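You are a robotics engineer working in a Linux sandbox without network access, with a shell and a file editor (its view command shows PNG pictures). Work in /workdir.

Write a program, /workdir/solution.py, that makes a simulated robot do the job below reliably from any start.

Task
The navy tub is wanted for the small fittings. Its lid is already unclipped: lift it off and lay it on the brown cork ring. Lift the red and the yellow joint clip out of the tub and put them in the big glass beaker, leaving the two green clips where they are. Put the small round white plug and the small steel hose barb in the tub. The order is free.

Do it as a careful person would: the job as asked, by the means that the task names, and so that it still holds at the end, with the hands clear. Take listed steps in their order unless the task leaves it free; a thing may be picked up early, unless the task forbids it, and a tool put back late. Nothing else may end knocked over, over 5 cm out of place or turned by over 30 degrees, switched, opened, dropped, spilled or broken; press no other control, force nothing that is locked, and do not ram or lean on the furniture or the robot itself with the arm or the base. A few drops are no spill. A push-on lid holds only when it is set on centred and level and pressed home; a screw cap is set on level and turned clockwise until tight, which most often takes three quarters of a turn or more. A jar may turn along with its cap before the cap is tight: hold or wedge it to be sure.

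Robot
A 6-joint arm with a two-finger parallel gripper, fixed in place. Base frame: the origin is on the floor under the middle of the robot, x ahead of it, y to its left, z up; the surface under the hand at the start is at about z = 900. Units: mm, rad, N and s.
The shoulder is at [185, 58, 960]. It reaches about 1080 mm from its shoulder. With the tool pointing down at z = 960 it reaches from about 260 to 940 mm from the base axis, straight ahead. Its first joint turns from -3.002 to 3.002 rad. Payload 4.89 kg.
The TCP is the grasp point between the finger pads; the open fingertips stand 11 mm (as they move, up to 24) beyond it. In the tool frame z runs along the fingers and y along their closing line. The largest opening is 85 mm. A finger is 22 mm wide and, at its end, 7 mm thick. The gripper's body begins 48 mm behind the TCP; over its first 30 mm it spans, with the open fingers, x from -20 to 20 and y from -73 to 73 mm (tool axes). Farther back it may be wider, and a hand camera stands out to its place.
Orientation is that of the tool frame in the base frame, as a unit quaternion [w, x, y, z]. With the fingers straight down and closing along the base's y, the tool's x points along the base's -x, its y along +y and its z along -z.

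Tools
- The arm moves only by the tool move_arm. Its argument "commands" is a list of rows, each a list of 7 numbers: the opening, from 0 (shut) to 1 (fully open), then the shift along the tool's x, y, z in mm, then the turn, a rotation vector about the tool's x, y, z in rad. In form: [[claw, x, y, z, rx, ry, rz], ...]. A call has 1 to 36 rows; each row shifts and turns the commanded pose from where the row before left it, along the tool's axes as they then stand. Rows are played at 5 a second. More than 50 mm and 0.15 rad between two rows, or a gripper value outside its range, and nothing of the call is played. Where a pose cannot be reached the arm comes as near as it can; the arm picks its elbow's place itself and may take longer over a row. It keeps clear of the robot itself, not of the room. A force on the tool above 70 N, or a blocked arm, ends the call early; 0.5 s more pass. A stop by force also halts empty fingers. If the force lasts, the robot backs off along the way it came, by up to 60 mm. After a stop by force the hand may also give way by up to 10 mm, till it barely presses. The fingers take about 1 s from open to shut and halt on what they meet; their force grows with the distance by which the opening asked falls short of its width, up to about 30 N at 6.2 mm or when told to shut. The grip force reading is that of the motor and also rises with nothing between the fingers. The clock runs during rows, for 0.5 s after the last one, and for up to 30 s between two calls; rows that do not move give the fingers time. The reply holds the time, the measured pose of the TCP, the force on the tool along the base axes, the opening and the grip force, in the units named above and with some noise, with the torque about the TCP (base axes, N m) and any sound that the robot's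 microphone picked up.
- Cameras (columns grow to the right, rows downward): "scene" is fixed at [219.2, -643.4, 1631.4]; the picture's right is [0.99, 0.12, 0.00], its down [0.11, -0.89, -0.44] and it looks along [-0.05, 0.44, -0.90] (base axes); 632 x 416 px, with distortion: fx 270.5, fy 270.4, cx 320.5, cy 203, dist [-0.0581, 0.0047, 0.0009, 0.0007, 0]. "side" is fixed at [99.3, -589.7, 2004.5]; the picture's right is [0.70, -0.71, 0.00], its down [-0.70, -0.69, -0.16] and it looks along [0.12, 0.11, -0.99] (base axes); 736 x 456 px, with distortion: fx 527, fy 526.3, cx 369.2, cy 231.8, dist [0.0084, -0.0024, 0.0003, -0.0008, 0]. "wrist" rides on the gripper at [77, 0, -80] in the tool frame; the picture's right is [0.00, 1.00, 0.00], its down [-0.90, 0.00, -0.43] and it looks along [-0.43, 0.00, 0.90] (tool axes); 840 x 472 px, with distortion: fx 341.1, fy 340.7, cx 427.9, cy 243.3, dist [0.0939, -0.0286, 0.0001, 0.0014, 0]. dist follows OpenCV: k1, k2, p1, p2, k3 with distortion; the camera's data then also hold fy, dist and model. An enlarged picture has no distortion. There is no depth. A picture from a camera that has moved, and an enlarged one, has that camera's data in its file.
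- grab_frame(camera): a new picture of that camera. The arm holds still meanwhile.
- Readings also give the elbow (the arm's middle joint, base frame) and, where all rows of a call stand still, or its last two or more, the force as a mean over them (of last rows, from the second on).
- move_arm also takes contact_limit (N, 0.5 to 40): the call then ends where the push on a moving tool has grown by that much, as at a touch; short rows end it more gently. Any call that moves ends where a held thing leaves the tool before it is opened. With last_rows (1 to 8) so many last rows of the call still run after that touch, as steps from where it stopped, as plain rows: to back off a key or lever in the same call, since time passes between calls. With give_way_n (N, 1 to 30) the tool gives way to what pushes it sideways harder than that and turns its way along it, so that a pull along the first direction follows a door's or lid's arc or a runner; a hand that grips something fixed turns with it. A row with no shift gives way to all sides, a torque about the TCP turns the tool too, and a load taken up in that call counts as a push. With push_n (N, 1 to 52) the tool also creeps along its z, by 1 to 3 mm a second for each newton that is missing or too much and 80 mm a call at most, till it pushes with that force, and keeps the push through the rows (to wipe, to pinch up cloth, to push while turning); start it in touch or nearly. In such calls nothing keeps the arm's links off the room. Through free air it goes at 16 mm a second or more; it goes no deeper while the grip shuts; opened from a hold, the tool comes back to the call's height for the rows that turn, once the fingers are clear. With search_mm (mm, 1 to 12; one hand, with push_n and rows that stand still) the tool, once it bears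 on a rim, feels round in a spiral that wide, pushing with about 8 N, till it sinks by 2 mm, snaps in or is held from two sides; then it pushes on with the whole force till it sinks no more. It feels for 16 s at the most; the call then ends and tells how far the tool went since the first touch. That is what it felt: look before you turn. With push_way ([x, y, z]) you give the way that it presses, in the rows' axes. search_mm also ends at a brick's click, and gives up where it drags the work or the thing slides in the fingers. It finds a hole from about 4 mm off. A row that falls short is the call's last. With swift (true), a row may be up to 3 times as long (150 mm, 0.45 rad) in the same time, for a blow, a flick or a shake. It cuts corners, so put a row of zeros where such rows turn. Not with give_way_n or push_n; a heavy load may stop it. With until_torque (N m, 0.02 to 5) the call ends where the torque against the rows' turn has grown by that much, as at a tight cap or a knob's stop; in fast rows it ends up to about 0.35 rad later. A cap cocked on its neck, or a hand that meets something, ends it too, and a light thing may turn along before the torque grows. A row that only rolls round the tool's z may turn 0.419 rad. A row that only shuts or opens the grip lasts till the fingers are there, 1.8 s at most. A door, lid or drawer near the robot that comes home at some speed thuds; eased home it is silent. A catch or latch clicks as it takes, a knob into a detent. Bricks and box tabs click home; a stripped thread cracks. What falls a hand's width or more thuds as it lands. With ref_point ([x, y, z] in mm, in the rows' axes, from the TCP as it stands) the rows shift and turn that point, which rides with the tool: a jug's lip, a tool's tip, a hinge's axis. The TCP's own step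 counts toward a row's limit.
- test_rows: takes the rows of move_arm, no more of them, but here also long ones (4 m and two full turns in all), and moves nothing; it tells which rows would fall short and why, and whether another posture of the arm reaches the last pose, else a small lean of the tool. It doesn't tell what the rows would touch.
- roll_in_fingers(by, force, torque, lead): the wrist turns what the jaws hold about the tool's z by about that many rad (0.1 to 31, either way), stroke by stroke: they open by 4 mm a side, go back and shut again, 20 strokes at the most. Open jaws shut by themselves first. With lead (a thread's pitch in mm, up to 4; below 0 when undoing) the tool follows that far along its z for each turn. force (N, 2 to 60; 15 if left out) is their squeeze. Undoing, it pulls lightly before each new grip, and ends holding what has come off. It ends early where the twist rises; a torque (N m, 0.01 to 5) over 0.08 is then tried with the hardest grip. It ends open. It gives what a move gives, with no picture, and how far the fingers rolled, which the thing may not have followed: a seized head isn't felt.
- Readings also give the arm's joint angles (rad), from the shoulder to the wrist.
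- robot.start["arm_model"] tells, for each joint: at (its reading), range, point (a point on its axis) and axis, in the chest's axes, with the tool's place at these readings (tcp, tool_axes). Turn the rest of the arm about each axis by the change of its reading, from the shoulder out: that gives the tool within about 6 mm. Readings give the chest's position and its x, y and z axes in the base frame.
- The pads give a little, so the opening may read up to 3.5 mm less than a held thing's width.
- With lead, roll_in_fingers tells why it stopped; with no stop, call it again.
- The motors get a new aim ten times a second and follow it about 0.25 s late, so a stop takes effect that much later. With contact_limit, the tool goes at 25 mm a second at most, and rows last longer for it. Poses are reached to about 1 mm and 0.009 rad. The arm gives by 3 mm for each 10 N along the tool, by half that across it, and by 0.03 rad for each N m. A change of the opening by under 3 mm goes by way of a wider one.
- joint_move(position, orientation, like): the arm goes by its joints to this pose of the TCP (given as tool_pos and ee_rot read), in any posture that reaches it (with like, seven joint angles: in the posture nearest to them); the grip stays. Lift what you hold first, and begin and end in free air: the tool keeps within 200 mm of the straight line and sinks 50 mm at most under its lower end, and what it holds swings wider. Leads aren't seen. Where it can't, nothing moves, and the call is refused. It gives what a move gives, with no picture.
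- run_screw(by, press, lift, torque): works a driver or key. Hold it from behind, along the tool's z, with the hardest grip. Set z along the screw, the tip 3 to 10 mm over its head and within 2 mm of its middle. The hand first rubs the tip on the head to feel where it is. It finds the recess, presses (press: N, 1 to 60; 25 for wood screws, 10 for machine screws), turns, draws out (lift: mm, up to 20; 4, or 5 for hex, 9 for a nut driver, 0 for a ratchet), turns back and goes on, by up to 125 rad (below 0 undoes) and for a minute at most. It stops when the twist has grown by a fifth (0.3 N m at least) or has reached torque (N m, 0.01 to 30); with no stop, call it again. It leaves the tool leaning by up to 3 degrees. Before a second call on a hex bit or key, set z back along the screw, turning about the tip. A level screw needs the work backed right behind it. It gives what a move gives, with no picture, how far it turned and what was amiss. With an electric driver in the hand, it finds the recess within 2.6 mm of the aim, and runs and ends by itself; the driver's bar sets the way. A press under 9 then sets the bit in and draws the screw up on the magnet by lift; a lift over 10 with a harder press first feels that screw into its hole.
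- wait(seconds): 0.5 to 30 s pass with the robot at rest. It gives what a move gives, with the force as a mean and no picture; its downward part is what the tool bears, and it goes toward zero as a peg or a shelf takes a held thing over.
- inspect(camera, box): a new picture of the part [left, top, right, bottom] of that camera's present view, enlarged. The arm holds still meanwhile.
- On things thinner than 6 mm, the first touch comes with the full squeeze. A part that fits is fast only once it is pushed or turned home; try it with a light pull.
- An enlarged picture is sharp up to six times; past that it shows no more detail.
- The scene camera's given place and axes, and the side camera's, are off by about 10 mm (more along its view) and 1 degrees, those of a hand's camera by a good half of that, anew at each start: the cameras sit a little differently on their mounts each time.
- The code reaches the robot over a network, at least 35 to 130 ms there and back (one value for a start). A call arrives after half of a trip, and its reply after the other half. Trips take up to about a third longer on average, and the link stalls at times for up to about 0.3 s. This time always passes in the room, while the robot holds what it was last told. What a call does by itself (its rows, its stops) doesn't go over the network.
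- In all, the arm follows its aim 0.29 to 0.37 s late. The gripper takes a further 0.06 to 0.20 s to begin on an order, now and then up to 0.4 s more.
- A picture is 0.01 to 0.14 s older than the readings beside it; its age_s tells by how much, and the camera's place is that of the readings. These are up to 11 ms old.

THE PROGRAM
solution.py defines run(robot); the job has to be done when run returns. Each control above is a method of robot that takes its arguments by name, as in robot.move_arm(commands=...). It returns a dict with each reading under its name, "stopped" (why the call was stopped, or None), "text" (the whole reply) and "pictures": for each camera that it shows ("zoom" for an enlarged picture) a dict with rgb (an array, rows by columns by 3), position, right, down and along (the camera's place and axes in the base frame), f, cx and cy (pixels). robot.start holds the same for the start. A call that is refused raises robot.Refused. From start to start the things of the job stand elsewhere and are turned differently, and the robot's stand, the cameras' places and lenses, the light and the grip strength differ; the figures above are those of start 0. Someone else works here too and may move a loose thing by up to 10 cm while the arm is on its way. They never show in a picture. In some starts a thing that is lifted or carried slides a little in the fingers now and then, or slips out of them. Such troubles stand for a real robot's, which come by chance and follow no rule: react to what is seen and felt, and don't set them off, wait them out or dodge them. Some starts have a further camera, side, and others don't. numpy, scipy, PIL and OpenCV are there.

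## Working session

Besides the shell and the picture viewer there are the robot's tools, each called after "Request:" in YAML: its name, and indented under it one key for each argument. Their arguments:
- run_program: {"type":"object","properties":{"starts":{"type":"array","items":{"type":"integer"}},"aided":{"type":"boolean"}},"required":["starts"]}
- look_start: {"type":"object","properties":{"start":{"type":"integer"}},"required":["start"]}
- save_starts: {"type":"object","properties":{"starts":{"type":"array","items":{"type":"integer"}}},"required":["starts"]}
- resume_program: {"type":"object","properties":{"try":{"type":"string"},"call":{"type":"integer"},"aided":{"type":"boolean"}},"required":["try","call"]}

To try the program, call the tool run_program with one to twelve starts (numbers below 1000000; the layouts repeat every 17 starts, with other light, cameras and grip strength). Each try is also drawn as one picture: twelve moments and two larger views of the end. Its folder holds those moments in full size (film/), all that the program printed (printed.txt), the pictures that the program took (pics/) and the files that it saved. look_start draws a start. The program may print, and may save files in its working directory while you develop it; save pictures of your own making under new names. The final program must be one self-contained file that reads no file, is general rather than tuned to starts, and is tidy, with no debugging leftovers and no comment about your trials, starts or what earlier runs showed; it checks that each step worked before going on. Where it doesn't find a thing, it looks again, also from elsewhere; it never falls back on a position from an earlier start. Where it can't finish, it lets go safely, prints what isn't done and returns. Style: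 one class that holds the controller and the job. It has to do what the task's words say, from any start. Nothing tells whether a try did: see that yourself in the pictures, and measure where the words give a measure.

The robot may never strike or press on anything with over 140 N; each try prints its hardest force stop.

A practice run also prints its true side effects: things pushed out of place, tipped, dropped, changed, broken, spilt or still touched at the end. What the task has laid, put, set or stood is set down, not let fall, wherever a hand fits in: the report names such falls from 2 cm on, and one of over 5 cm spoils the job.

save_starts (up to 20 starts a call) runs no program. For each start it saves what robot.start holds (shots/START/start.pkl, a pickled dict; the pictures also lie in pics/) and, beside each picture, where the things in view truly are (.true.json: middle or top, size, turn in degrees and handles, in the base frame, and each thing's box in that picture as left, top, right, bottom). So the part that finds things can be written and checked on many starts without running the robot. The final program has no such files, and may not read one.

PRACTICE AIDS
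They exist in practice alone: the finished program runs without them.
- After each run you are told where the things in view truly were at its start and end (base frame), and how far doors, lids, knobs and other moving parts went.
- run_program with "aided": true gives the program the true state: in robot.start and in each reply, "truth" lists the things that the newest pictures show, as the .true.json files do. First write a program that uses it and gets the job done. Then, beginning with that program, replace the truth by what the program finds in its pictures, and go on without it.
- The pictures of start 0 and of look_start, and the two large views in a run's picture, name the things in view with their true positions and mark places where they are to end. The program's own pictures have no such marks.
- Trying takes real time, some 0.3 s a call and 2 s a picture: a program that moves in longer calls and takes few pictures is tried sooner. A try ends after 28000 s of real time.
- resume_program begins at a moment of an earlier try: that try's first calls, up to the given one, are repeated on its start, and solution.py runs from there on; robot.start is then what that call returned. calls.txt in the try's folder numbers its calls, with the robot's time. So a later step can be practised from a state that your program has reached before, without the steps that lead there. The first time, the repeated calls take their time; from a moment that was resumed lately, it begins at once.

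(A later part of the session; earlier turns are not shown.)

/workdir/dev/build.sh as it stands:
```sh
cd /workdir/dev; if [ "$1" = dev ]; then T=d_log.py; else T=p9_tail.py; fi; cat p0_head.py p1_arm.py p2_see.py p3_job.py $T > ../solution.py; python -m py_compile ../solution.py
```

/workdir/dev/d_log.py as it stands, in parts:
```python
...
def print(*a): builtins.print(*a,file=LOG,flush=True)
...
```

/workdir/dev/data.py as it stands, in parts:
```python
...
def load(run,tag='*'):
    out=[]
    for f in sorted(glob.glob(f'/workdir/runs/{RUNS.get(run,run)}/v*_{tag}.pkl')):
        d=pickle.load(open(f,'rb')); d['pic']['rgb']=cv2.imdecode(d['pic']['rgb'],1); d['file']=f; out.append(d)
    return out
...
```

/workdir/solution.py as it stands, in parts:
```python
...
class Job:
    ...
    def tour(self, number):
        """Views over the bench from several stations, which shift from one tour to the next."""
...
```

Request:
run_program:
  starts: [1003,1004,1005,1006,1007,1008,1009,1010,1011,1012,1013,1014]

```text
start 1003: the program ran to its end; ended at 287 s after 156 calls; force stops 0; side effects: none; picture: runs/026_start1003/film.png
truly, at the start (base frame, mm): navy tub lid middle [597.0, -618.0, 943.0], turned -135.0 degrees; cork ring middle [506.0, -481.0, 915.0], turned -70.0 degrees; big beaker middle [19.0, -651.0, 960.0], turned 29.0 degrees; white blanking plug middle [91.0, -479.0, 910.0], turned -92.0 degrees; navy clip tub middle [613.0, -631.0, 920.0], turned -132.0 degrees; steel hose barb middle [252.0, -423.0, 913.0], turned -101.0 degrees
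truly, at the end (base frame, mm): navy tub lid middle [508.0, -483.0, 933.0], turned -135.0 degrees; cork ring middle [506.0, -481.0, 915.0], turned -70.0 degrees; joint clip middle [14.0, -629.0, 916.0], turned 99.0 degrees; big beaker middle [19.0, -651.0, 960.0], turned 29.0 degrees; joint clip middle [24.0, -667.0, 913.0], turned 74.0 degrees; white blanking plug middle [585.0, -604.0, 914.0], turned -47.0 degrees; navy clip tub middle [613.0, -631.0, 920.0], turned -132.0 degrees; steel hose barb middle [615.0, -635.0, 917.0], turned -89.0 degrees; marker pen middle [580.0, -325.0, 909.0], turned -110.0 degrees; yellow vent valve middle [713.0, -355.0, 1259.0], turned to 0.0 degrees (shut 0.0, open 90.0)
truly, parts that move: yellow vent valve turns from 0 (shut) to 90 (open) degrees: 0 at the start, 0 to 0 on the way, 0 at the end; red vacuum valve turns from 0 (shut) to 90 (open) degrees: 0 at the start, 0 to 0 on the way, 0 at the end; black joint clamp turns from 0 (shut) to 100 (open) degrees: 0 at the start, 0 to 0 on the way, 0 at the end; joint clamp lock screw turns from 0 (shut) to 180 (open) degrees: 0 at the start, 0 to 0 on the way, 0 at the end; stirrer dial turns from 0 (shut) to 270 (open) degrees: 0 at the start, 0 to 0 on the way, 0 at the end; hose flange clamp wing nut turns from 0 (shut) to 180 (open) degrees: -0 at the start, -0 to -0 on the way, -0 at the end; small flange clamp wing nut turns from 0 (shut) to 180 (open) degrees: -0 at the start, -0 to -0 on the way, -0 at the end; big flange clamp turns from 0 (shut) to 60 (open) degrees: -0 at the start, -0 to -0 on the way, -0 at the end
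Trouble: stopped in row 14: the held thing left the tool; the commanded pose is now the measured one.
Trouble: stopped in row 14: the held thing left the tool; the commanded pose is now the measured one.
The job is done.

start 1004: the program ran to its end; ended at 265 s after 146 calls; force stops 0; side effects: none; picture: runs/026_start1004/film.png
truly, at the start (base frame, mm): navy tub lid middle [561.0, -582.0, 943.0], turned -135.0 degrees; cork ring middle [463.0, -418.0, 915.0], turned 54.0 degrees; big beaker middle [133.0, -523.0, 960.0], turned -43.0 degrees; white blanking plug middle [371.0, -243.0, 910.0], turned 172.0 degrees; navy clip tub middle [578.0, -596.0, 920.0], turned -132.0 degrees; steel hose barb middle [270.0, -409.0, 913.0], turned 71.0 degrees; black joint clamp middle [205.0, -828.0, 1133.0], turned to 0.0 degrees (shut 0.0, open 100.0); hose flange clamp wing nut middle [220.0, -763.0, 1460.0], turned to -0.0 degrees (shut 0.0, open 180.0); receiving flask middle [229.0, -856.0, 1059.0], turned -135.0 degrees
truly, at the end (base frame, mm): navy tub lid middle [457.0, -423.0, 936.0], turned 172.0 degrees; cork ring middle [463.0, -418.0, 915.0], turned 54.0 degrees; joint clip middle [142.0, -527.0, 918.0], turned -170.0 degrees; big beaker middle [133.0, -523.0, 960.0], turned -43.0 degrees; joint clip middle [117.0, -517.0, 913.0], turned -60.0 degrees; white blanking plug middle [575.0, -539.0, 914.0], turned 162.0 degrees; navy clip tub middle [578.0, -596.0, 920.0], turned -132.0 degrees; steel hose barb middle [577.0, -597.0, 917.0], turned 71.0 degrees; marker pen middle [544.0, -290.0, 909.0], turned -110.0 degrees; yellow vent valve middle [677.0, -320.0, 1259.0], turned to 0.0 degrees (shut 0.0, open 90.0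)
truly, parts that move: black joint clamp turns from 0 (shut) to 100 (open) degrees: 0 at the start, 0 to 0 on the way, 0 at the end; hose flange clamp wing nut turns from 0 (shut) to 180 (open) degrees: -0 at the start, -0 to -0 on the way, -0 at the end; yellow vent valve turns from 0 (shut) to 90 (open) degrees: 0 at the start, 0 to 0 on the way, 0 at the end; red vacuum valve turns from 0 (shut) to 90 (open) degrees: 0 at the start, 0 to 0 on the way, 0 at the end; stirrer dial turns from 0 (shut) to 270 (open) degrees: 0 at the start, 0 to 0 on the way, 0 at the end; mantle heat switch turns from 0 (shut) to 24 (open) degrees: -0 at the start, -0 to -0 on the way, -0 at the end; joint clamp lock screw turns from 0 (shut) to 180 (open) degrees: 0 at the start, 0 to 0 on the way, 0 at the end
Trouble: stopped in row 16: the held thing left the tool; the commanded pose is now the measured one.
The job is done.

start 1005: the program ran to its end; ended at 249 s after 138 calls; force stops 0; side effects: none; picture: runs/026_start1005/film.png
truly, at the start (base frame, mm): navy tub lid middle [809.0, -15.0, 943.0], turned -90.0 degrees; cork ring middle [564.0, -49.0, 915.0], turned 28.0 degrees; big beaker middle [369.0, -202.0, 960.0], turned -33.0 degrees; white blanking plug middle [360.0, -17.0, 910.0], turned 51.0 degrees; navy clip tub middle [830.0, -13.0, 920.0], turned -87.0 degrees; steel hose barb middle [328.0, -104.0, 913.0], turned -112.0 degrees; yellow vent valve middle [705.0, 253.0, 1259.0], turned to 0.0 degrees (shut 0.0, open 90.0); red vacuum valve middle [756.0, 300.0, 1268.0], turned to 0.0 degrees (shut 0.0, open 90.0); marker pen middle [590.0, 180.0, 909.0], turned -65.0 degrees
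truly, at the end (base frame, mm): navy tub lid middle [566.0, -50.0, 933.0], turned -99.0 degrees; cork ring middle [564.0, -49.0, 915.0], turned 28.0 degrees; joint clip middle [352.0, -195.0, 916.0], turned -168.0 degrees; big beaker middle [369.0, -202.0, 960.0], turned -33.0 degrees; joint clip middle [386.0, -209.0, 916.0], turned -47.0 degrees; white blanking plug middle [872.0, -23.0, 914.0], turned 79.0 degrees; navy clip tub middle [830.0, -13.0, 920.0], turned -87.0 degrees; steel hose barb middle [829.0, -13.0, 917.0], turned -93.0 degrees; marker pen middle [590.0, 180.0, 909.0], turned -65.0 degrees; yellow vent valve middle [705.0, 253.0, 1259.0], turned to 0.0 degrees (shut 0.0, open 90.0); joint clip middle [808.0, -74.0, 913.0], turned 120.0 degrees
truly, parts that move: yellow vent valve turns from 0 (shut) to 90 (open) degrees: 0 at the start, 0 to 0 on the way, 0 at the end; red vacuum valve turns from 0 (shut) to 90 (open) degrees: 0 at the start, 0 to 0 on the way, 0 at the end; black joint clamp turns from 0 (shut) to 100 (open) degrees: 0 at the start, 0 to 0 on the way, 0 at the end; joint clamp lock screw turns from 0 (shut) to 180 (open) degrees: 0 at the start, 0 to 0 on the way, 0 at the end; stirrer dial turns from 0 (shut) to 270 (open) degrees: 0 at the start, 0 to 0 on the way, 0 at the end; mantle heat switch turns from 0 (shut) to 24 (open) degrees: -0 at the start, -0 to -0 on the way, -0 at the end
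Trouble: the plug is not in the fingers.
The job is done.

start 1006: the program ran to its end; ended at 223 s after 118 calls; force stops 0; side effects: none; picture: runs/026_start1006/film.png
truly, at the start (base frame, mm): navy tub lid middle [561.0, -653.0, 943.0], turned -135.0 degrees; cork ring middle [333.0, -641.0, 915.0], turned 18.0 degrees; big beaker middle [128.0, -538.0, 960.0], turned -33.0 degrees; white blanking plug middle [221.0, -292.0, 910.0], turned -75.0 degrees; navy clip tub middle [578.0, -667.0, 920.0], turned -132.0 degrees; steel hose barb middle [396.0, -386.0, 913.0], turned -44.0 degrees
truly, at the end (base frame, mm): navy tub lid middle [334.0, -644.0, 933.0], turned -150.0 degrees; cork ring middle [333.0, -641.0, 915.0], turned 18.0 degrees; joint clip middle [141.0, -521.0, 916.0], turned -33.0 degrees; big beaker middle [128.0, -538.0, 960.0], turned -33.0 degrees; joint clip middle [125.0, -555.0, 916.0], turned -81.0 degrees; white blanking plug middle [576.0, -733.0, 914.0], turned -66.0 degrees; navy clip tub middle [578.0, -667.0, 920.0], turned -132.0 degrees; steel hose barb middle [580.0, -668.0, 917.0], turned -52.0 degrees; marker pen middle [545.0, -361.0, 909.0], turned -110.0 degrees
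truly, parts that move: black joint clamp turns from 0 (shut) to 100 (open) degrees: 0 at the start, 0 to 0 on the way, 0 at the end; joint clamp lock screw turns from 0 (shut) to 180 (open) degrees: 0 at the start, 0 to 0 on the way, 0 at the end; stirrer dial turns from 0 (shut) to 270 (open) degrees: 0 at the start, 0 to 0 on the way, 0 at the end; hose flange clamp wing nut turns from 0 (shut) to 180 (open) degrees: -0 at the start, -0 to -0 on the way, -0 at the end; big flange clamp turns from 0 (shut) to 60 (open) degrees: -0 at the start, -0 to -0 on the way, -0 at the end; mantle heat switch turns from 0 (shut) to 24 (open) degrees: -0 at the start, -0 to -0 on the way, -0 at the end
The job is done.

start 1007: the program ran to its end; ended at 223 s after 120 calls; force stops 0; side effects: none; picture: runs/026_start1007/film.png
truly, at the start (base frame, mm): navy tub lid middle [597.0, -618.0, 943.0], turned -135.0 degrees; cork ring middle [423.0, -499.0, 915.0], turned 38.0 degrees; big beaker middle [135.0, -487.0, 960.0], turned -108.0 degrees; white blanking plug middle [277.0, -334.0, 910.0], turned -177.0 degrees; navy clip tub middle [613.0, -631.0, 920.0], turned -132.0 degrees; steel hose barb middle [293.0, -219.0, 913.0], turned -3.0 degrees; hose flange clamp wing nut middle [255.0, -798.0, 1460.0], turned to -0.0 degrees (shut 0.0, open 180.0); yellow vent valve middle [713.0, -355.0, 1259.0], turned to 0.0 degrees (shut 0.0, open 90.0)
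truly, at the end (base frame, mm): navy tub lid middle [424.0, -502.0, 933.0], turned -136.0 degrees; cork ring middle [423.0, -499.0, 915.0], turned 38.0 degrees; joint clip middle [120.0, -490.0, 916.0], turned 173.0 degrees; big beaker middle [135.0, -487.0, 960.0], turned -108.0 degrees; joint clip middle [136.0, -490.0, 913.0], turned -85.0 degrees; white blanking plug middle [590.0, -596.0, 914.0], turned -168.0 degrees; navy clip tub middle [613.0, -631.0, 920.0], turned -132.0 degrees; steel hose barb middle [615.0, -632.0, 917.0], turned 3.0 degrees; marker pen middle [580.0, -325.0, 909.0], turned -110.0 degrees; yellow vent valve middle [713.0, -355.0, 1259.0], turned to 0.0 degrees (shut 0.0, open 90.0)
truly, parts that move: hose flange clamp wing nut turns from 0 (shut) to 180 (open) degrees: -0 at the start, -0 to -0 on the way, -0 at the end; yellow vent valve turns from 0 (shut) to 90 (open) degrees: 0 at the start, 0 to 0 on the way, 0 at the end; red vacuum valve turns from 0 (shut) to 90 (open) degrees: 0 at the start, 0 to 0 on the way, 0 at the end; stirrer dial turns from 0 (shut) to 270 (open) degrees: 0 at the start, 0 to 0 on the way, 0 at the end; mantle heat switch turns from 0 (shut) to 24 (open) degrees: -0 at the start, -0 to -0 on the way, -0 at the end; black joint clamp turns from 0 (shut) to 100 (open) degrees: 0 at the start, 0 to 0 on the way, 0 at the end; joint clamp lock screw turns from 0 (shut) to 180 (open) degrees: 0 at the start, 0 to 0 on the way, 0 at the end; pump switch turns from 0 (shut) to 24 (open) degrees: -0 at the start, -0 to -0 on the way, -0 at the end
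The job is done.

start 1008: the program ran to its end; ended at 257 s after 142 calls; force stops 0; side effects: none; picture: runs/026_start1008/film.png
truly, at the start (base frame, mm): navy tub lid middle [597.0, -618.0, 943.0], turned -135.0 degrees; cork ring middle [346.0, -472.0, 915.0], turned -156.0 degrees; big beaker middle [136.0, -647.0, 960.0], turned -129.0 degrees; white blanking plug middle [272.0, -208.0, 910.0], turned 62.0 degrees; navy clip tub middle [613.0, -631.0, 920.0], turned -132.0 degrees; steel hose barb middle [422.0, -248.0, 913.0], turned 20.0 degrees; black joint clamp middle [240.0, -863.0, 1133.0], turned to 0.0 degrees (shut 0.0, open 100.0); joint clamp lock screw middle [219.0, -873.0, 1134.0], turned to 0.0 degrees (shut 0.0, open 180.0)
truly, at the end (base frame, mm): navy tub lid middle [347.0, -477.0, 933.0], turned -145.0 degrees; cork ring middle [346.0, -472.0, 915.0], turned -156.0 degrees; joint clip middle [131.0, -635.0, 918.0], turned -27.0 degrees; big beaker middle [136.0, -647.0, 960.0], turned -129.0 degrees; joint clip middle [154.0, -649.0, 916.0], turned -117.0 degrees; white blanking plug middle [606.0, -611.0, 914.0], turned 58.0 degrees; navy clip tub middle [613.0, -631.0, 920.0], turned -132.0 degrees; steel hose barb middle [637.0, -666.0, 917.0], turned 36.0 degrees; marker pen middle [580.0, -325.0, 909.0], turned -110.0 degrees; yellow vent valve middle [713.0, -355.0, 1259.0], turned to 0.0 degrees (shut 0.0, open 90.0)
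truly, parts that move: black joint clamp turns from 0 (shut) to 100 (open) degrees: 0 at the start, 0 to 0 on the way, 0 at the end; joint clamp lock screw turns from 0 (shut) to 180 (open) degrees: 0 at the start, 0 to 0 on the way, 0 at the end; yellow vent valve turns from 0 (shut) to 90 (open) degrees: 0 at the start, 0 to 0 on the way, 0 at the end; stirrer dial turns from 0 (shut) to 270 (open) degrees: 0 at the start, 0 to 0 on the way, 0 at the end; big flange clamp turns from 0 (shut) to 60 (open) degrees: -0 at the start, -0 to -0 on the way, -0 at the end; mantle heat switch turns from 0 (shut) to 24 (open) degrees: -0 at the start, -0 to -0 on the way, -0 at the end
Trouble: the barb is not in the fingers.
The job is done.

start 1009: the program ran to its end; ended at 213 s after 118 calls; force stops 0; side effects: none; picture: runs/026_start1009/film.png
truly, at the start (base frame, mm): navy tub lid middle [597.0, -618.0, 943.0], turned -135.0 degrees; cork ring middle [504.0, -514.0, 915.0], turned 44.0 degrees; big beaker middle [287.0, -518.0, 960.0], turned 80.0 degrees; white blanking plug middle [351.0, -421.0, 910.0], turned 23.0 degrees; navy clip tub middle [613.0, -631.0, 920.0], turned -132.0 degrees; steel hose barb middle [417.0, -284.0, 913.0], turned 48.0 degrees; black joint clamp middle [240.0, -863.0, 1133.0], turned to 0.0 degrees (shut 0.0, open 100.0); joint clamp lock screw middle [219.0, -873.0, 1134.0], turned to 0.0 degrees (shut 0.0, open 180.0); hose flange clamp wing nut middle [255.0, -798.0, 1460.0], turned to -0.0 degrees (shut 0.0, open 180.0)
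truly, at the end (base frame, mm): navy tub lid middle [504.0, -517.0, 933.0], turned -135.0 degrees; cork ring middle [504.0, -514.0, 915.0], turned 45.0 degrees; joint clip middle [264.0, -528.0, 918.0], turned -55.0 degrees; big beaker middle [287.0, -518.0, 960.0], turned 80.0 degrees; joint clip middle [285.0, -517.0, 916.0], turned 11.0 degrees; white blanking plug middle [591.0, -598.0, 914.0], turned 48.0 degrees; navy clip tub middle [614.0, -632.0, 920.0], turned -132.0 degrees; steel hose barb middle [617.0, -634.0, 917.0], turned 36.0 degrees; marker pen middle [580.0, -325.0, 909.0], turned -110.0 degrees; yellow vent valve middle [713.0, -355.0, 1259.0], turned to 0.0 degrees (shut 0.0, open 90.0)
truly, parts that move: black joint clamp turns from 0 (shut) to 100 (open) degrees: 0 at the start, 0 to 0 on the way, 0 at the end; joint clamp lock screw turns from 0 (shut) to 180 (open) degrees: 0 at the start, 0 to 0 on the way, 0 at the end; hose flange clamp wing nut turns from 0 (shut) to 180 (open) degrees: -0 at the start, -0 to -0 on the way, -0 at the end; yellow vent valve turns from 0 (shut) to 90 (open) degrees: 0 at the start, 0 to 0 on the way, 0 at the end; red vacuum valve turns from 0 (shut) to 90 (open) degrees: 0 at the start, 0 to 0 on the way, 0 at the end; stirrer dial turns from 0 (shut) to 270 (open) degrees: 0 at the start, 0 to 0 on the way, 0 at the end; big flange clamp turns from 0 (shut) to 60 (open) degrees: -0 at the start, -0 to -0 on the way, -0 at the end; mantle heat switch turns from 0 (shut) to 24 (open) degrees: -0 at the start, -0 to -0 on the way, -0 at the end
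The job is done.

start 1010: the program ran to its end; ended at 276 s after 141 calls; force stops 0; side effects: none; picture: runs/026_start1010/film.png
truly, at the start (base frame, mm): navy tub lid middle [597.0, -618.0, 943.0], turned -135.0 degrees; cork ring middle [309.0, -433.0, 915.0], turned -20.0 degrees; big beaker middle [-1.0, -597.0, 960.0], turned -90.0 degrees; white blanking plug middle [405.0, -332.0, 910.0], turned 24.0 degrees; navy clip tub middle [613.0, -631.0, 920.0], turned -132.0 degrees; steel hose barb middle [443.0, -356.0, 913.0], turned -51.0 degrees; yellow vent valve middle [713.0, -355.0, 1259.0], turned to 0.0 degrees (shut 0.0, open 90.0); red vacuum valve middle [782.0, -357.0, 1268.0], turned to 0.0 degrees (shut 0.0, open 90.0); marker pen middle [580.0, -325.0, 909.0], turned -110.0 degrees
truly, at the end (base frame, mm): navy tub lid middle [306.0, -438.0, 933.0], turned 160.0 degrees; cork ring middle [309.0, -433.0, 915.0], turned -20.0 degrees; joint clip middle [-8.0, -587.0, 916.0], turned -153.0 degrees; big beaker middle [-1.0, -597.0, 960.0], turned -90.0 degrees; joint clip middle [2.0, -610.0, 913.0], turned -174.0 degrees; white blanking plug middle [605.0, -612.0, 914.0], turned 17.0 degrees; navy clip tub middle [614.0, -632.0, 920.0], turned -132.0 degrees; steel hose barb middle [641.0, -670.0, 917.0], turned -48.0 degrees; marker pen middle [580.0, -325.0, 909.0], turned -110.0 degrees; yellow vent valve middle [713.0, -355.0, 1259.0], turned to 0.0 degrees (shut 0.0, open 90.0)
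truly, parts that move: yellow vent valve turns from 0 (shut) to 90 (open) degrees: 0 at the start, 0 to 0 on the way, 0 at the end; red vacuum valve turns from 0 (shut) to 90 (open) degrees: 0 at the start, 0 to 0 on the way, 0 at the end; black joint clamp turns from 0 (shut) to 100 (open) degrees: 0 at the start, 0 to 0 on the way, 0 at the end; joint clamp lock screw turns from 0 (shut) to 180 (open) degrees: 0 at the start, 0 to 0 on the way, 0 at the end; stirrer dial turns from 0 (shut) to 270 (open) degrees: 0 at the start, 0 to 0 on the way, 0 at the end; big flange clamp turns from 0 (shut) to 60 (open) degrees: -0 at the start, -0 to -0 on the way, -0 at the end; hose flange clamp wing nut turns from 0 (shut) to 180 (open) degrees: -0 at the start, -0 to -0 on the way, -0 at the end; mantle heat switch turns from 0 (shut) to 24 (open) degrees: -0 at the start, -0 to -0 on the way, -0 at the end
Trouble: the barb is not in the fingers.
The job is done.

start 1011: the program ran to its end; ended at 219 s after 117 calls; force stops 0; side effects: none; picture: runs/026_start1011/film.png
truly, at the start (base frame, mm): navy tub lid middle [809.0, -15.0, 943.0], turned -90.0 degrees; cork ring middle [615.0, -186.0, 915.0], turned -6.0 degrees; big beaker middle [394.0, -299.0, 960.0], turned 51.0 degrees; white blanking plug middle [512.0, -93.0, 910.0], turned -20.0 degrees; navy clip tub middle [830.0, -13.0, 920.0], turned -87.0 degrees; steel hose barb middle [336.0, -60.0, 913.0], turned -121.0 degrees; yellow vent valve middle [705.0, 253.0, 1259.0], turned to 0.0 degrees (shut 0.0, open 90.0); red vacuum valve middle [756.0, 300.0, 1268.0], turned to 0.0 degrees (shut 0.0, open 90.0); marker pen middle [590.0, 180.0, 909.0], turned -65.0 degrees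; lab towel middle [468.0, 450.0, 903.0], its own corners [[354.0, 283.0, 901.0], [359.0, 285.0, 903.0], [358.0, 291.0, 904.0], [358.0, 296.0, 906.0]], 27% lying open
truly, at the end (base frame, mm): navy tub lid middle [616.0, -189.0, 933.0], turned -110.0 degrees; cork ring middle [615.0, -186.0, 915.0], turned -6.0 degrees; joint clip middle [416.0, -305.0, 913.0], turned -7.0 degrees; big beaker middle [394.0, -299.0, 960.0], turned 51.0 degrees; joint clip middle [385.0, -301.0, 918.0], turned -113.0 degrees; white blanking plug middle [871.0, -20.0, 914.0], turned -11.0 degrees; navy clip tub middle [830.0, -13.0, 920.0], turned -87.0 degrees; steel hose barb middle [829.0, -11.0, 917.0], turned -121.0 degrees; marker pen middle [590.0, 180.0, 909.0], turned -65.0 degrees; yellow vent valve middle [705.0, 253.0, 1259.0], turned to 0.0 degrees (shut 0.0, open 90.0); joint clip middle [808.0, -74.0, 913.0], turned 120.0 degrees
truly, parts that move: yellow vent valve turns from 0 (shut) to 90 (open) degrees: 0 at the start, 0 to 0 on the way, 0 at the end; red vacuum valve turns from 0 (shut) to 90 (open) degrees: 0 at the start, 0 to 0 on the way, 0 at the end; black joint clamp turns from 0 (shut) to 100 (open) degrees: 0 at the start, 0 to 0 on the way, 0 at the end; joint clamp lock screw turns from 0 (shut) to 180 (open) degrees: 0 at the start, 0 to 0 on the way, 0 at the end; stirrer dial turns from 0 (shut) to 270 (open) degrees: 0 at the start, 0 to 0 on the way, 0 at the end; small flange clamp wing nut turns from 0 (shut) to 180 (open) degrees: -0 at the start, -0 to -0 on the way, -0 at the end; hose flange clamp wing nut turns from 0 (shut) to 180 (open) degrees: -0 at the start, -0 to -0 on the way, -0 at the end; big flange clamp turns from 0 (shut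) to 60 (open) degrees: -0 at the start, -0 to -0 on the way, -0 at the end
The job is done.

start 1012: the program ran to its end; ended at 218 s after 117 calls; force stops 0; side effects: none; picture: runs/026_start1012/film.png
truly, at the start (base frame, mm): navy tub lid middle [632.0, -653.0, 943.0], turned -135.0 degrees; cork ring middle [416.0, -335.0, 915.0], turned 177.0 degrees; big beaker middle [140.0, -729.0, 960.0], turned 124.0 degrees; white blanking plug middle [155.0, -455.0, 910.0], turned 117.0 degrees; navy clip tub middle [648.0, -667.0, 920.0], turned -132.0 degrees; steel hose barb middle [209.0, -346.0, 913.0], turned -30.0 degrees; yellow vent valve middle [748.0, -390.0, 1259.0], turned to 0.0 degrees (shut 0.0, open 90.0); marker pen middle [615.0, -361.0, 909.0], turned -110.0 degrees; red vacuum valve middle [817.0, -393.0, 1268.0], turned to 0.0 degrees (shut 0.0, open 90.0)
truly, at the end (base frame, mm): navy tub lid middle [417.0, -340.0, 933.0], turned -146.0 degrees; cork ring middle [416.0, -335.0, 915.0], turned 177.0 degrees; joint clip middle [155.0, -740.0, 913.0], turned 168.0 degrees; big beaker middle [140.0, -729.0, 960.0], turned 124.0 degrees; joint clip middle [132.0, -714.0, 913.0], turned -86.0 degrees; white blanking plug middle [651.0, -616.0, 914.0], turned 149.0 degrees; navy clip tub middle [649.0, -667.0, 920.0], turned -132.0 degrees; steel hose barb middle [656.0, -676.0, 917.0], turned -10.0 degrees; marker pen middle [615.0, -361.0, 909.0], turned -110.0 degrees
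truly, parts that move: yellow vent valve turns from 0 (shut) to 90 (open) degrees: 0 at the start, 0 to 0 on the way, 0 at the end; red vacuum valve turns from 0 (shut) to 90 (open) degrees: 0 at the start, 0 to 0 on the way, 0 at the end; black joint clamp turns from 0 (shut) to 100 (open) degrees: 0 at the start, 0 to 0 on the way, 0 at the end; joint clamp lock screw turns from 0 (shut) to 180 (open) degrees: 0 at the start, 0 to 0 on the way, 0 at the end; stirrer dial turns from 0 (shut) to 270 (open) degrees: 0 at the start, 0 to 0 on the way, 0 at the end; hose flange clamp wing nut turns from 0 (shut) to 180 (open) degrees: -0 at the start, -0 to -0 on the way, -0 at the end; small flange clamp wing nut turns from 0 (shut) to 180 (open) degrees: -0 at the start, -0 to -0 on the way, -0 at the end; big flange clamp turns from 0 (shut) to 60 (open) degrees: -0 at the start, -0 to -0 on the way, -0 at the end
The job is done.

start 1013: the program ran to its end; ended at 256 s after 138 calls; force stops 0; side effects: none; picture: runs/026_start1013/film.png
truly, at the start (base frame, mm): navy tub lid middle [859.0, 35.0, 943.0], turned -90.0 degrees; cork ring middle [668.0, -33.0, 915.0], turned -115.0 degrees; big beaker middle [378.0, -226.0, 960.0], turned 125.0 degrees; white blanking plug middle [359.0, -19.0, 910.0], turned -19.0 degrees; navy clip tub middle [880.0, 37.0, 920.0], turned -87.0 degrees; steel hose barb middle [447.0, 19.0, 913.0], turned -162.0 degrees; hose flange clamp wing nut middle [745.0, -334.0, 1460.0], turned to -0.0 degrees (shut 0.0, open 180.0); yellow vent valve middle [755.0, 303.0, 1259.0], turned to 0.0 degrees (shut 0.0, open 90.0)
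truly, at the end (base frame, mm): navy tub lid middle [672.0, -34.0, 933.0], turned -90.0 degrees; cork ring middle [668.0, -33.0, 915.0], turned -115.0 degrees; joint clip middle [365.0, -247.0, 916.0], turned -31.0 degrees; big beaker middle [378.0, -226.0, 960.0], turned 125.0 degrees; white blanking plug middle [838.0, 74.0, 914.0], turned 32.0 degrees; navy clip tub middle [880.0, 37.0, 920.0], turned -87.0 degrees; steel hose barb middle [880.0, 37.0, 917.0], turned -178.0 degrees; marker pen middle [640.0, 230.0, 909.0], turned -65.0 degrees; yellow vent valve middle [755.0, 303.0, 1259.0], turned to 0.0 degrees (shut 0.0, open 90.0)
truly, parts that move: hose flange clamp wing nut turns from 0 (shut) to 180 (open) degrees: -0 at the start, -0 to -0 on the way, -0 at the end; yellow vent valve turns from 0 (shut) to 90 (open) degrees: 0 at the start, 0 to 0 on the way, 0 at the end; red vacuum valve turns from 0 (shut) to 90 (open) degrees: 0 at the start, 0 to 0 on the way, 0 at the end; black joint clamp turns from 0 (shut) to 100 (open) degrees: 0 at the start, 0 to 0 on the way, 0 at the end; joint clamp lock screw turns from 0 (shut) to 180 (open) degrees: 0 at the start, 0 to 0 on the way, 0 at the end; stirrer dial turns from 0 (shut) to 270 (open) degrees: 0 at the start, 0 to 0 on the way, 0 at the end; big flange clamp turns from 0 (shut) to 60 (open) degrees: -0 at the start, -0 to -0 on the way, -0 at the end; mantle heat switch turns from 0 (shut) to 24 (open) degrees: -0 at the start, -0 to -0 on the way, -0 at the end
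Trouble: the plug is not in the fingers.
The job is done.

start 1014: the program ran to its end; ended at 218 s after 117 calls; force stops 0; side effects: none; picture: runs/026_start1014/film.png
truly, at the start (base frame, mm): navy tub lid middle [859.0, -65.0, 943.0], turned -90.0 degrees; cork ring middle [691.0, -214.0, 915.0], turned 115.0 degrees; big beaker middle [541.0, -398.0, 960.0], turned -17.0 degrees; white blanking plug middle [483.0, -270.0, 910.0], turned 117.0 degrees; navy clip tub middle [880.0, -63.0, 920.0], turned -87.0 degrees; steel hose barb middle [339.0, 36.0, 913.0], turned 164.0 degrees
truly, at the end (base frame, mm): navy tub lid middle [701.0, -216.0, 933.0], turned -90.0 degrees; cork ring middle [691.0, -214.0, 915.0], turned 115.0 degrees; joint clip middle [524.0, -408.0, 916.0], turned -120.0 degrees; big beaker middle [541.0, -399.0, 960.0], turned -17.0 degrees; joint clip middle [547.0, -412.0, 918.0], turned 153.0 degrees; white blanking plug middle [922.0, -83.0, 914.0], turned 146.0 degrees; navy clip tub middle [880.0, -63.0, 920.0], turned -87.0 degrees; steel hose barb middle [881.0, -63.0, 917.0], turned 162.0 degrees; marker pen middle [640.0, 130.0, 909.0], turned -65.0 degrees; yellow vent valve middle [755.0, 203.0, 1259.0], turned to 0.0 degrees (shut 0.0, open 90.0)
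truly, parts that move: yellow vent valve turns from 0 (shut) to 90 (open) degrees: 0 at the start, 0 to 0 on the way, 0 at the end; red vacuum valve turns from 0 (shut) to 90 (open) degrees: 0 at the start, 0 to 0 on the way, 0 at the end; stirrer dial turns from 0 (shut) to 270 (open) degrees: 0 at the start, 0 to 0 on the way, 0 at the end; mantle heat switch turns from 0 (shut) to 24 (open) degrees: -0 at the start, -0 to -0 on the way, -0 at the end
The job is done.
```

View /workdir/runs/026_start1004/film.png

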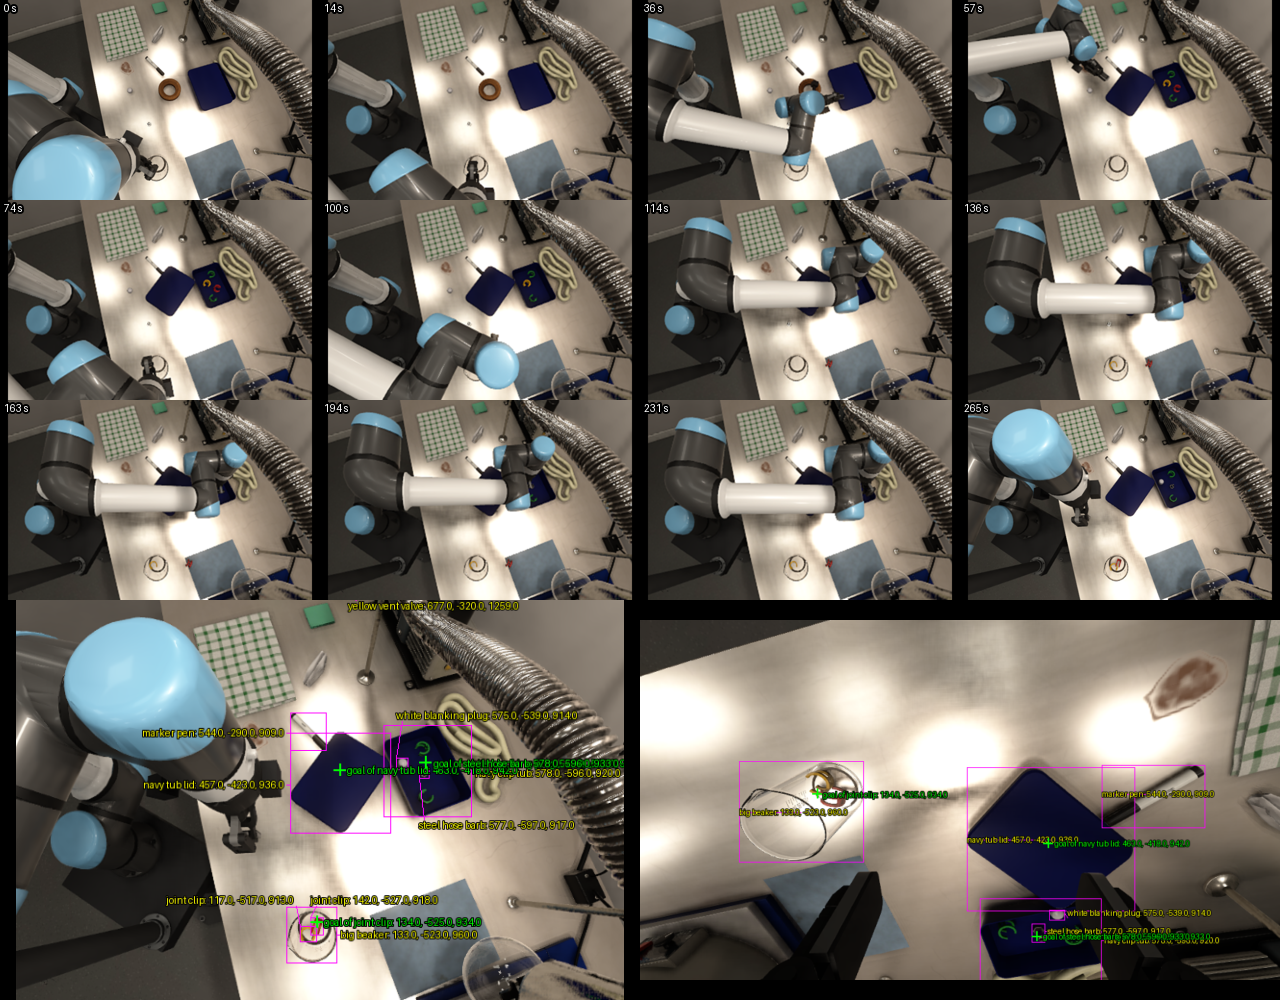

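```bash
cd /workdir/runs/026_start1004; ls . film pics | head -120; sed -n 1,60p calls.txt | cut -c1-170
```

```text
.:
calls.txt
film
film.png
pics
printed.txt
solution.py

film:
00_0s.png
01_14s.png
02_36s.png
03_57s.png
04_74s.png
05_100s.png
06_114s.png
07_136s.png
08_163s.png
09_194s.png
10_231s.png
11_265s.png

pics:
000_scene.json
000_scene.png
000_side.json
000_side.png
000_wrist.json
000_wrist.png
002_scene.json
002_scene.png
003_wrist.json
003_wrist.png
004_side.json
004_side.png
006_wrist.json
006_wrist.png
009_wrist.json
009_wrist.png
011_wrist.json
011_wrist.png
014_wrist.json
014_wrist.png
016_wrist.json
016_wrist.png
022_wrist.json
022_wrist.png
030_wrist.json
030_wrist.png
033_wrist.json
033_wrist.png
044_wrist.json
044_wrist.png
047_wrist.json
047_wrist.png
049_wrist.json
049_wrist.png
052_wrist.json
052_wrist.png
054_wrist.json
054_wrist.png
057_wrist.json
057_wrist.png
059_wrist.json
059_wrist.png
069_wrist.json
069_wrist.png
072_wrist.json
072_wrist.png
080_wrist.json
080_wrist.png
083_wrist.json
083_wrist.png
089_wrist.json
089_wrist.png
090_zoom.json
090_zoom.png
093_wrist.json
093_wrist.png
095_wrist.json
095_wrist.png
096_zoom.json
096_zoom.png
105_wrist.json
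105_wrist.png
113_wrist.json
113_wrist.png
116_wrist.json
116_wrist.png
117_zoom.json
117_zoom.png
125_wrist.json
125_wrist.png
133_wrist.json
133_wrist.png
136_wrist.json
136_wrist.png
138_wrist.json
138_wrist.png
140_wrist.json
140_wrist.png
142_wrist.json
142_wrist.png
145_wrist.json
145_wrist.png
147_wrist.json
147_wrist.png
149_wrist.json
149_wrist.png
150_zoom.json
150_zoom.png
153_wrist.json
153_wrist.png
155_wrist.json
155_wrist.png
156_zoom.json
156_zoom.png
158_wrist.json
158_wrist.png
165_wrist.json
1 1.8 s move_arm
2 1.8 s grab_frame
3 1.9 s grab_frame
4 1.9 s grab_frame
5 6.1 s move_arm
6 6.1 s grab_frame
7 8.9 s move_arm
8 8.9 s grab_frame
9 11.7 s move_arm
10 11.7 s grab_frame
11 14.3 s move_arm
12 14.3 s grab_frame
13 17.1 s move_arm
14 17.2 s grab_frame
15 23.8 s move_arm
16 27.9 s joint_move
17 30.7 s move_arm
18 30.8 s grab_frame
19 32.8 s move_arm
20 35.9 s move_arm
21 38.0 s move_arm
22 40.7 s move_arm
23 44.5 s move_arm
24 44.6 s grab_frame
25 46.6 s move_arm
26 48.4 s move_arm
27 48.4 s grab_frame
28 50.6 s move_arm
29 52.7 s move_arm
30 54.9 s move_arm
31 57.0 s move_arm
32 59.5 s move_arm
33 63.5 s joint_move
34 66.2 s move_arm
35 66.3 s grab_frame
36 69.0 s move_arm
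37 69.1 s grab_frame
38 71.9 s move_arm
39 71.9 s grab_frame
40 74.5 s move_arm
41 74.5 s grab_frame
42 77.3 s move_arm
43 77.3 s grab_frame
44 85.4 s move_arm
45 85.4 s grab_frame
46 88.5 s move_arm
47 88.5 s grab_frame
48 90.3 s move_arm
49 93.0 s move_arm
50 94.3 s move_arm
51 96.7 s move_arm
52 100.4 s move_arm
53 101.3 s move_arm
54 104.7 s move_arm
55 104.7 s grab_frame
56 107.6 s move_arm
57 107.6 s grab_frame
58 109.4 s move_arm
59 112.1 s move_arm
60 113.6 s move_arm
```

```bash
cd /workdir/runs/026_start1004; python - <<'EOF'
import cv2,numpy as np
ims=[cv2.imread(f'pics/{n}.png') for n in ('022_wrist','030_wrist','033_wrist','047_wrist','049_wrist','057_wrist')]
ims=[(255*(cv2.resize(i,(780,438))/255)**0.7).astype(np.uint8) for i in ims]
cv2.imwrite('/workdir/dev/t.png',np.vstack([np.hstack(ims[k:k+2]) for k in (0,2,4)]))
EOF
cd /workdir; for d in runs/0[12]*_start{1,18,35,52}; do [ -f $d/log.txt ] && echo $d && grep -E "lift plan|lay plan" $d/log.txt | tail -3; done
```

```text
runs/011_start1
  lift plan [-30.   0.   1.] 23
runs/013_start1
  lift plan [-30.   0.   1.] 23
  lay plan [ 0.  0. 30.] 0 29
runs/015_start1
  lift plan [-30.   0.   1.] 23
  lay plan [ 0.  0. 30.] 0 29
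runs/018_start18
  lift plan [-45.0, 0.0, 1.0] 29
  lift plan [-45.0, 0.0, 1.0] 29
  lay plan [ 0.  0. 30.] 0
runs/021_start35
  lay plan [-72.0, 0.0, 1.0] -2.8 (array([ 0.,  0., 30.]), 0)
  lift plan [-30.0, 0.0, 1.0] 23
  lay plan [-30.0, 0.0, 1.0] -2.8 (array([ 0.,  0., 30.]), 0)
runs/024_start52
  lay plan [-30.0, 0.0, 1.0] 15.9 (array([ 0.,  0., 30.]), 0)
  lift plan [-30.0, 0.0, 1.0] 23
  lay plan [-30.0, 0.0, 1.0] 15.9 (array([ 0.,  0., 30.]), 0)
```

View /workdir/dev/t.png

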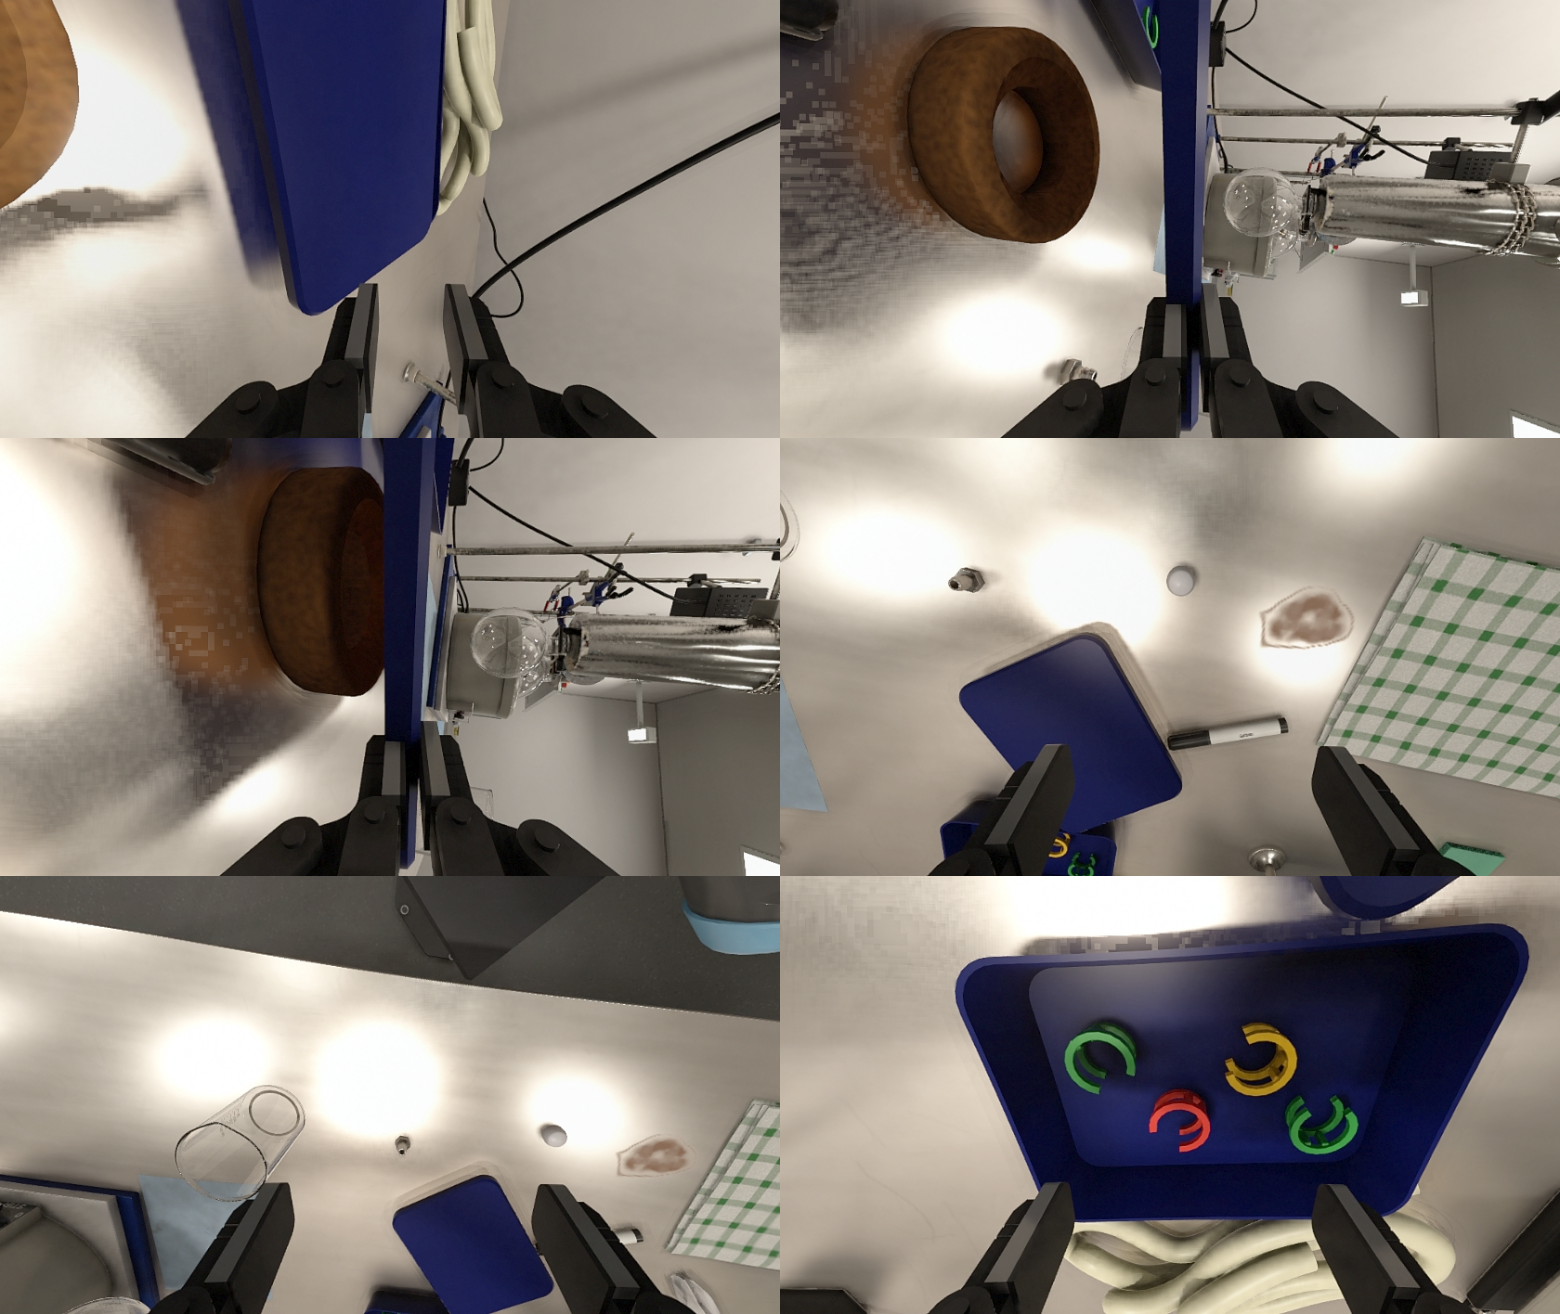

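```bash
cd /workdir; cp solution.py dev/old/final_v1.py; bash dev/build.sh dev; cat runs/026_start1004/printed.txt; python - <<'EOF'
import pickle,glob
d=pickle.load(open(sorted(glob.glob('/workdir/runs/025_start63/v*.pkl'))[-8],'rb'))
for f in sorted(glob.glob('/workdir/runs/025_start63/v*tour.pkl'))[5:7]:
    d=pickle.load(open(f,'rb'))
    for t in d['truth']:
        if 'lid' in t['name'] or 'ring' in t['name']: print(t)
EOF
```

```text
Trouble: stopped in row 16: the held thing left the tool; the commanded pose is now the measured one.
The job is done.
{'name': 'navy tub lid', 'centre': [588.0, -91.0, 933.0], 'size': [211.0, 156.0, 6.0], 'yaw': -131.0, 'tilt': 0, 'foot_top_z': [930.0, 936.0]}
{'name': 'cork ring', 'centre': [581.0, -81.0, 915.0], 'size': [112.0, 112.0, 30.0], 'yaw': -88.0, 'tilt': 0, 'foot_top_z': [900.0, 930.0]}
{'name': 'navy tub lid', 'centre': [588.0, -91.0, 933.0], 'size': [211.0, 156.0, 6.0], 'yaw': -131.0, 'tilt': 0, 'foot_top_z': [930.0, 936.0]}
{'name': 'cork ring', 'centre': [581.0, -81.0, 915.0], 'size': [112.0, 112.0, 30.0], 'yaw': -88.0, 'tilt': 0, 'foot_top_z': [900.0, 930.0]}
```

Request:
run_program:
  starts: [1004]
  aided: true

```text
start 1004: the program ran to its end; ended at 257 s after 139 calls; force stops 0; side effects: none; picture: runs/027_start1004/film.png
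truly, at the start (base frame, mm): navy tub lid middle [561.0, -582.0, 943.0], turned -135.0 degrees; cork ring middle [463.0, -418.0, 915.0], turned 54.0 degrees; big beaker middle [133.0, -523.0, 960.0], turned -43.0 degrees; white blanking plug middle [371.0, -243.0, 910.0], turned 172.0 degrees; navy clip tub middle [578.0, -596.0, 920.0], turned -132.0 degrees; steel hose barb middle [270.0, -409.0, 913.0], turned 71.0 degrees; black joint clamp middle [205.0, -828.0, 1133.0], turned to 0.0 degrees (shut 0.0, open 100.0); hose flange clamp wing nut middle [220.0, -763.0, 1460.0], turned to -0.0 degrees (shut 0.0, open 180.0); receiving flask middle [229.0, -856.0, 1059.0], turned -135.0 degrees
truly, at the end (base frame, mm): navy tub lid middle [453.0, -417.0, 933.0], turned 164.0 degrees; cork ring middle [463.0, -418.0, 915.0], turned 54.0 degrees; joint clip middle [124.0, -509.0, 916.0], turned 135.0 degrees; big beaker middle [133.0, -523.0, 960.0], turned -43.0 degrees; joint clip middle [141.0, -542.0, 916.0], turned -119.0 degrees; white blanking plug middle [609.0, -621.0, 914.0], turned -160.0 degrees; navy clip tub middle [579.0, -595.0, 920.0], turned -132.0 degrees; steel hose barb middle [565.0, -569.0, 917.0], turned 71.0 degrees; marker pen middle [544.0, -290.0, 909.0], turned -110.0 degrees; yellow vent valve middle [677.0, -320.0, 1259.0], turned to 0.0 degrees (shut 0.0, open 90.0)
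truly, parts that move: black joint clamp turns from 0 (shut) to 100 (open) degrees: 0 at the start, 0 to 0 on the way, 0 at the end; hose flange clamp wing nut turns from 0 (shut) to 180 (open) degrees: -0 at the start, -0 to -0 on the way, -0 at the end; yellow vent valve turns from 0 (shut) to 90 (open) degrees: 0 at the start, 0 to 0 on the way, 0 at the end; red vacuum valve turns from 0 (shut) to 90 (open) degrees: 0 at the start, 0 to 0 on the way, 0 at the end; stirrer dial turns from 0 (shut) to 270 (open) degrees: 0 at the start, 0 to 0 on the way, 0 at the end; mantle heat switch turns from 0 (shut) to 24 (open) degrees: -0 at the start, -0 to -0 on the way, -0 at the end; joint clamp lock screw turns from 0 (shut) to 180 (open) degrees: 0 at the start, 0 to 0 on the way, 0 at the end
5 done
```

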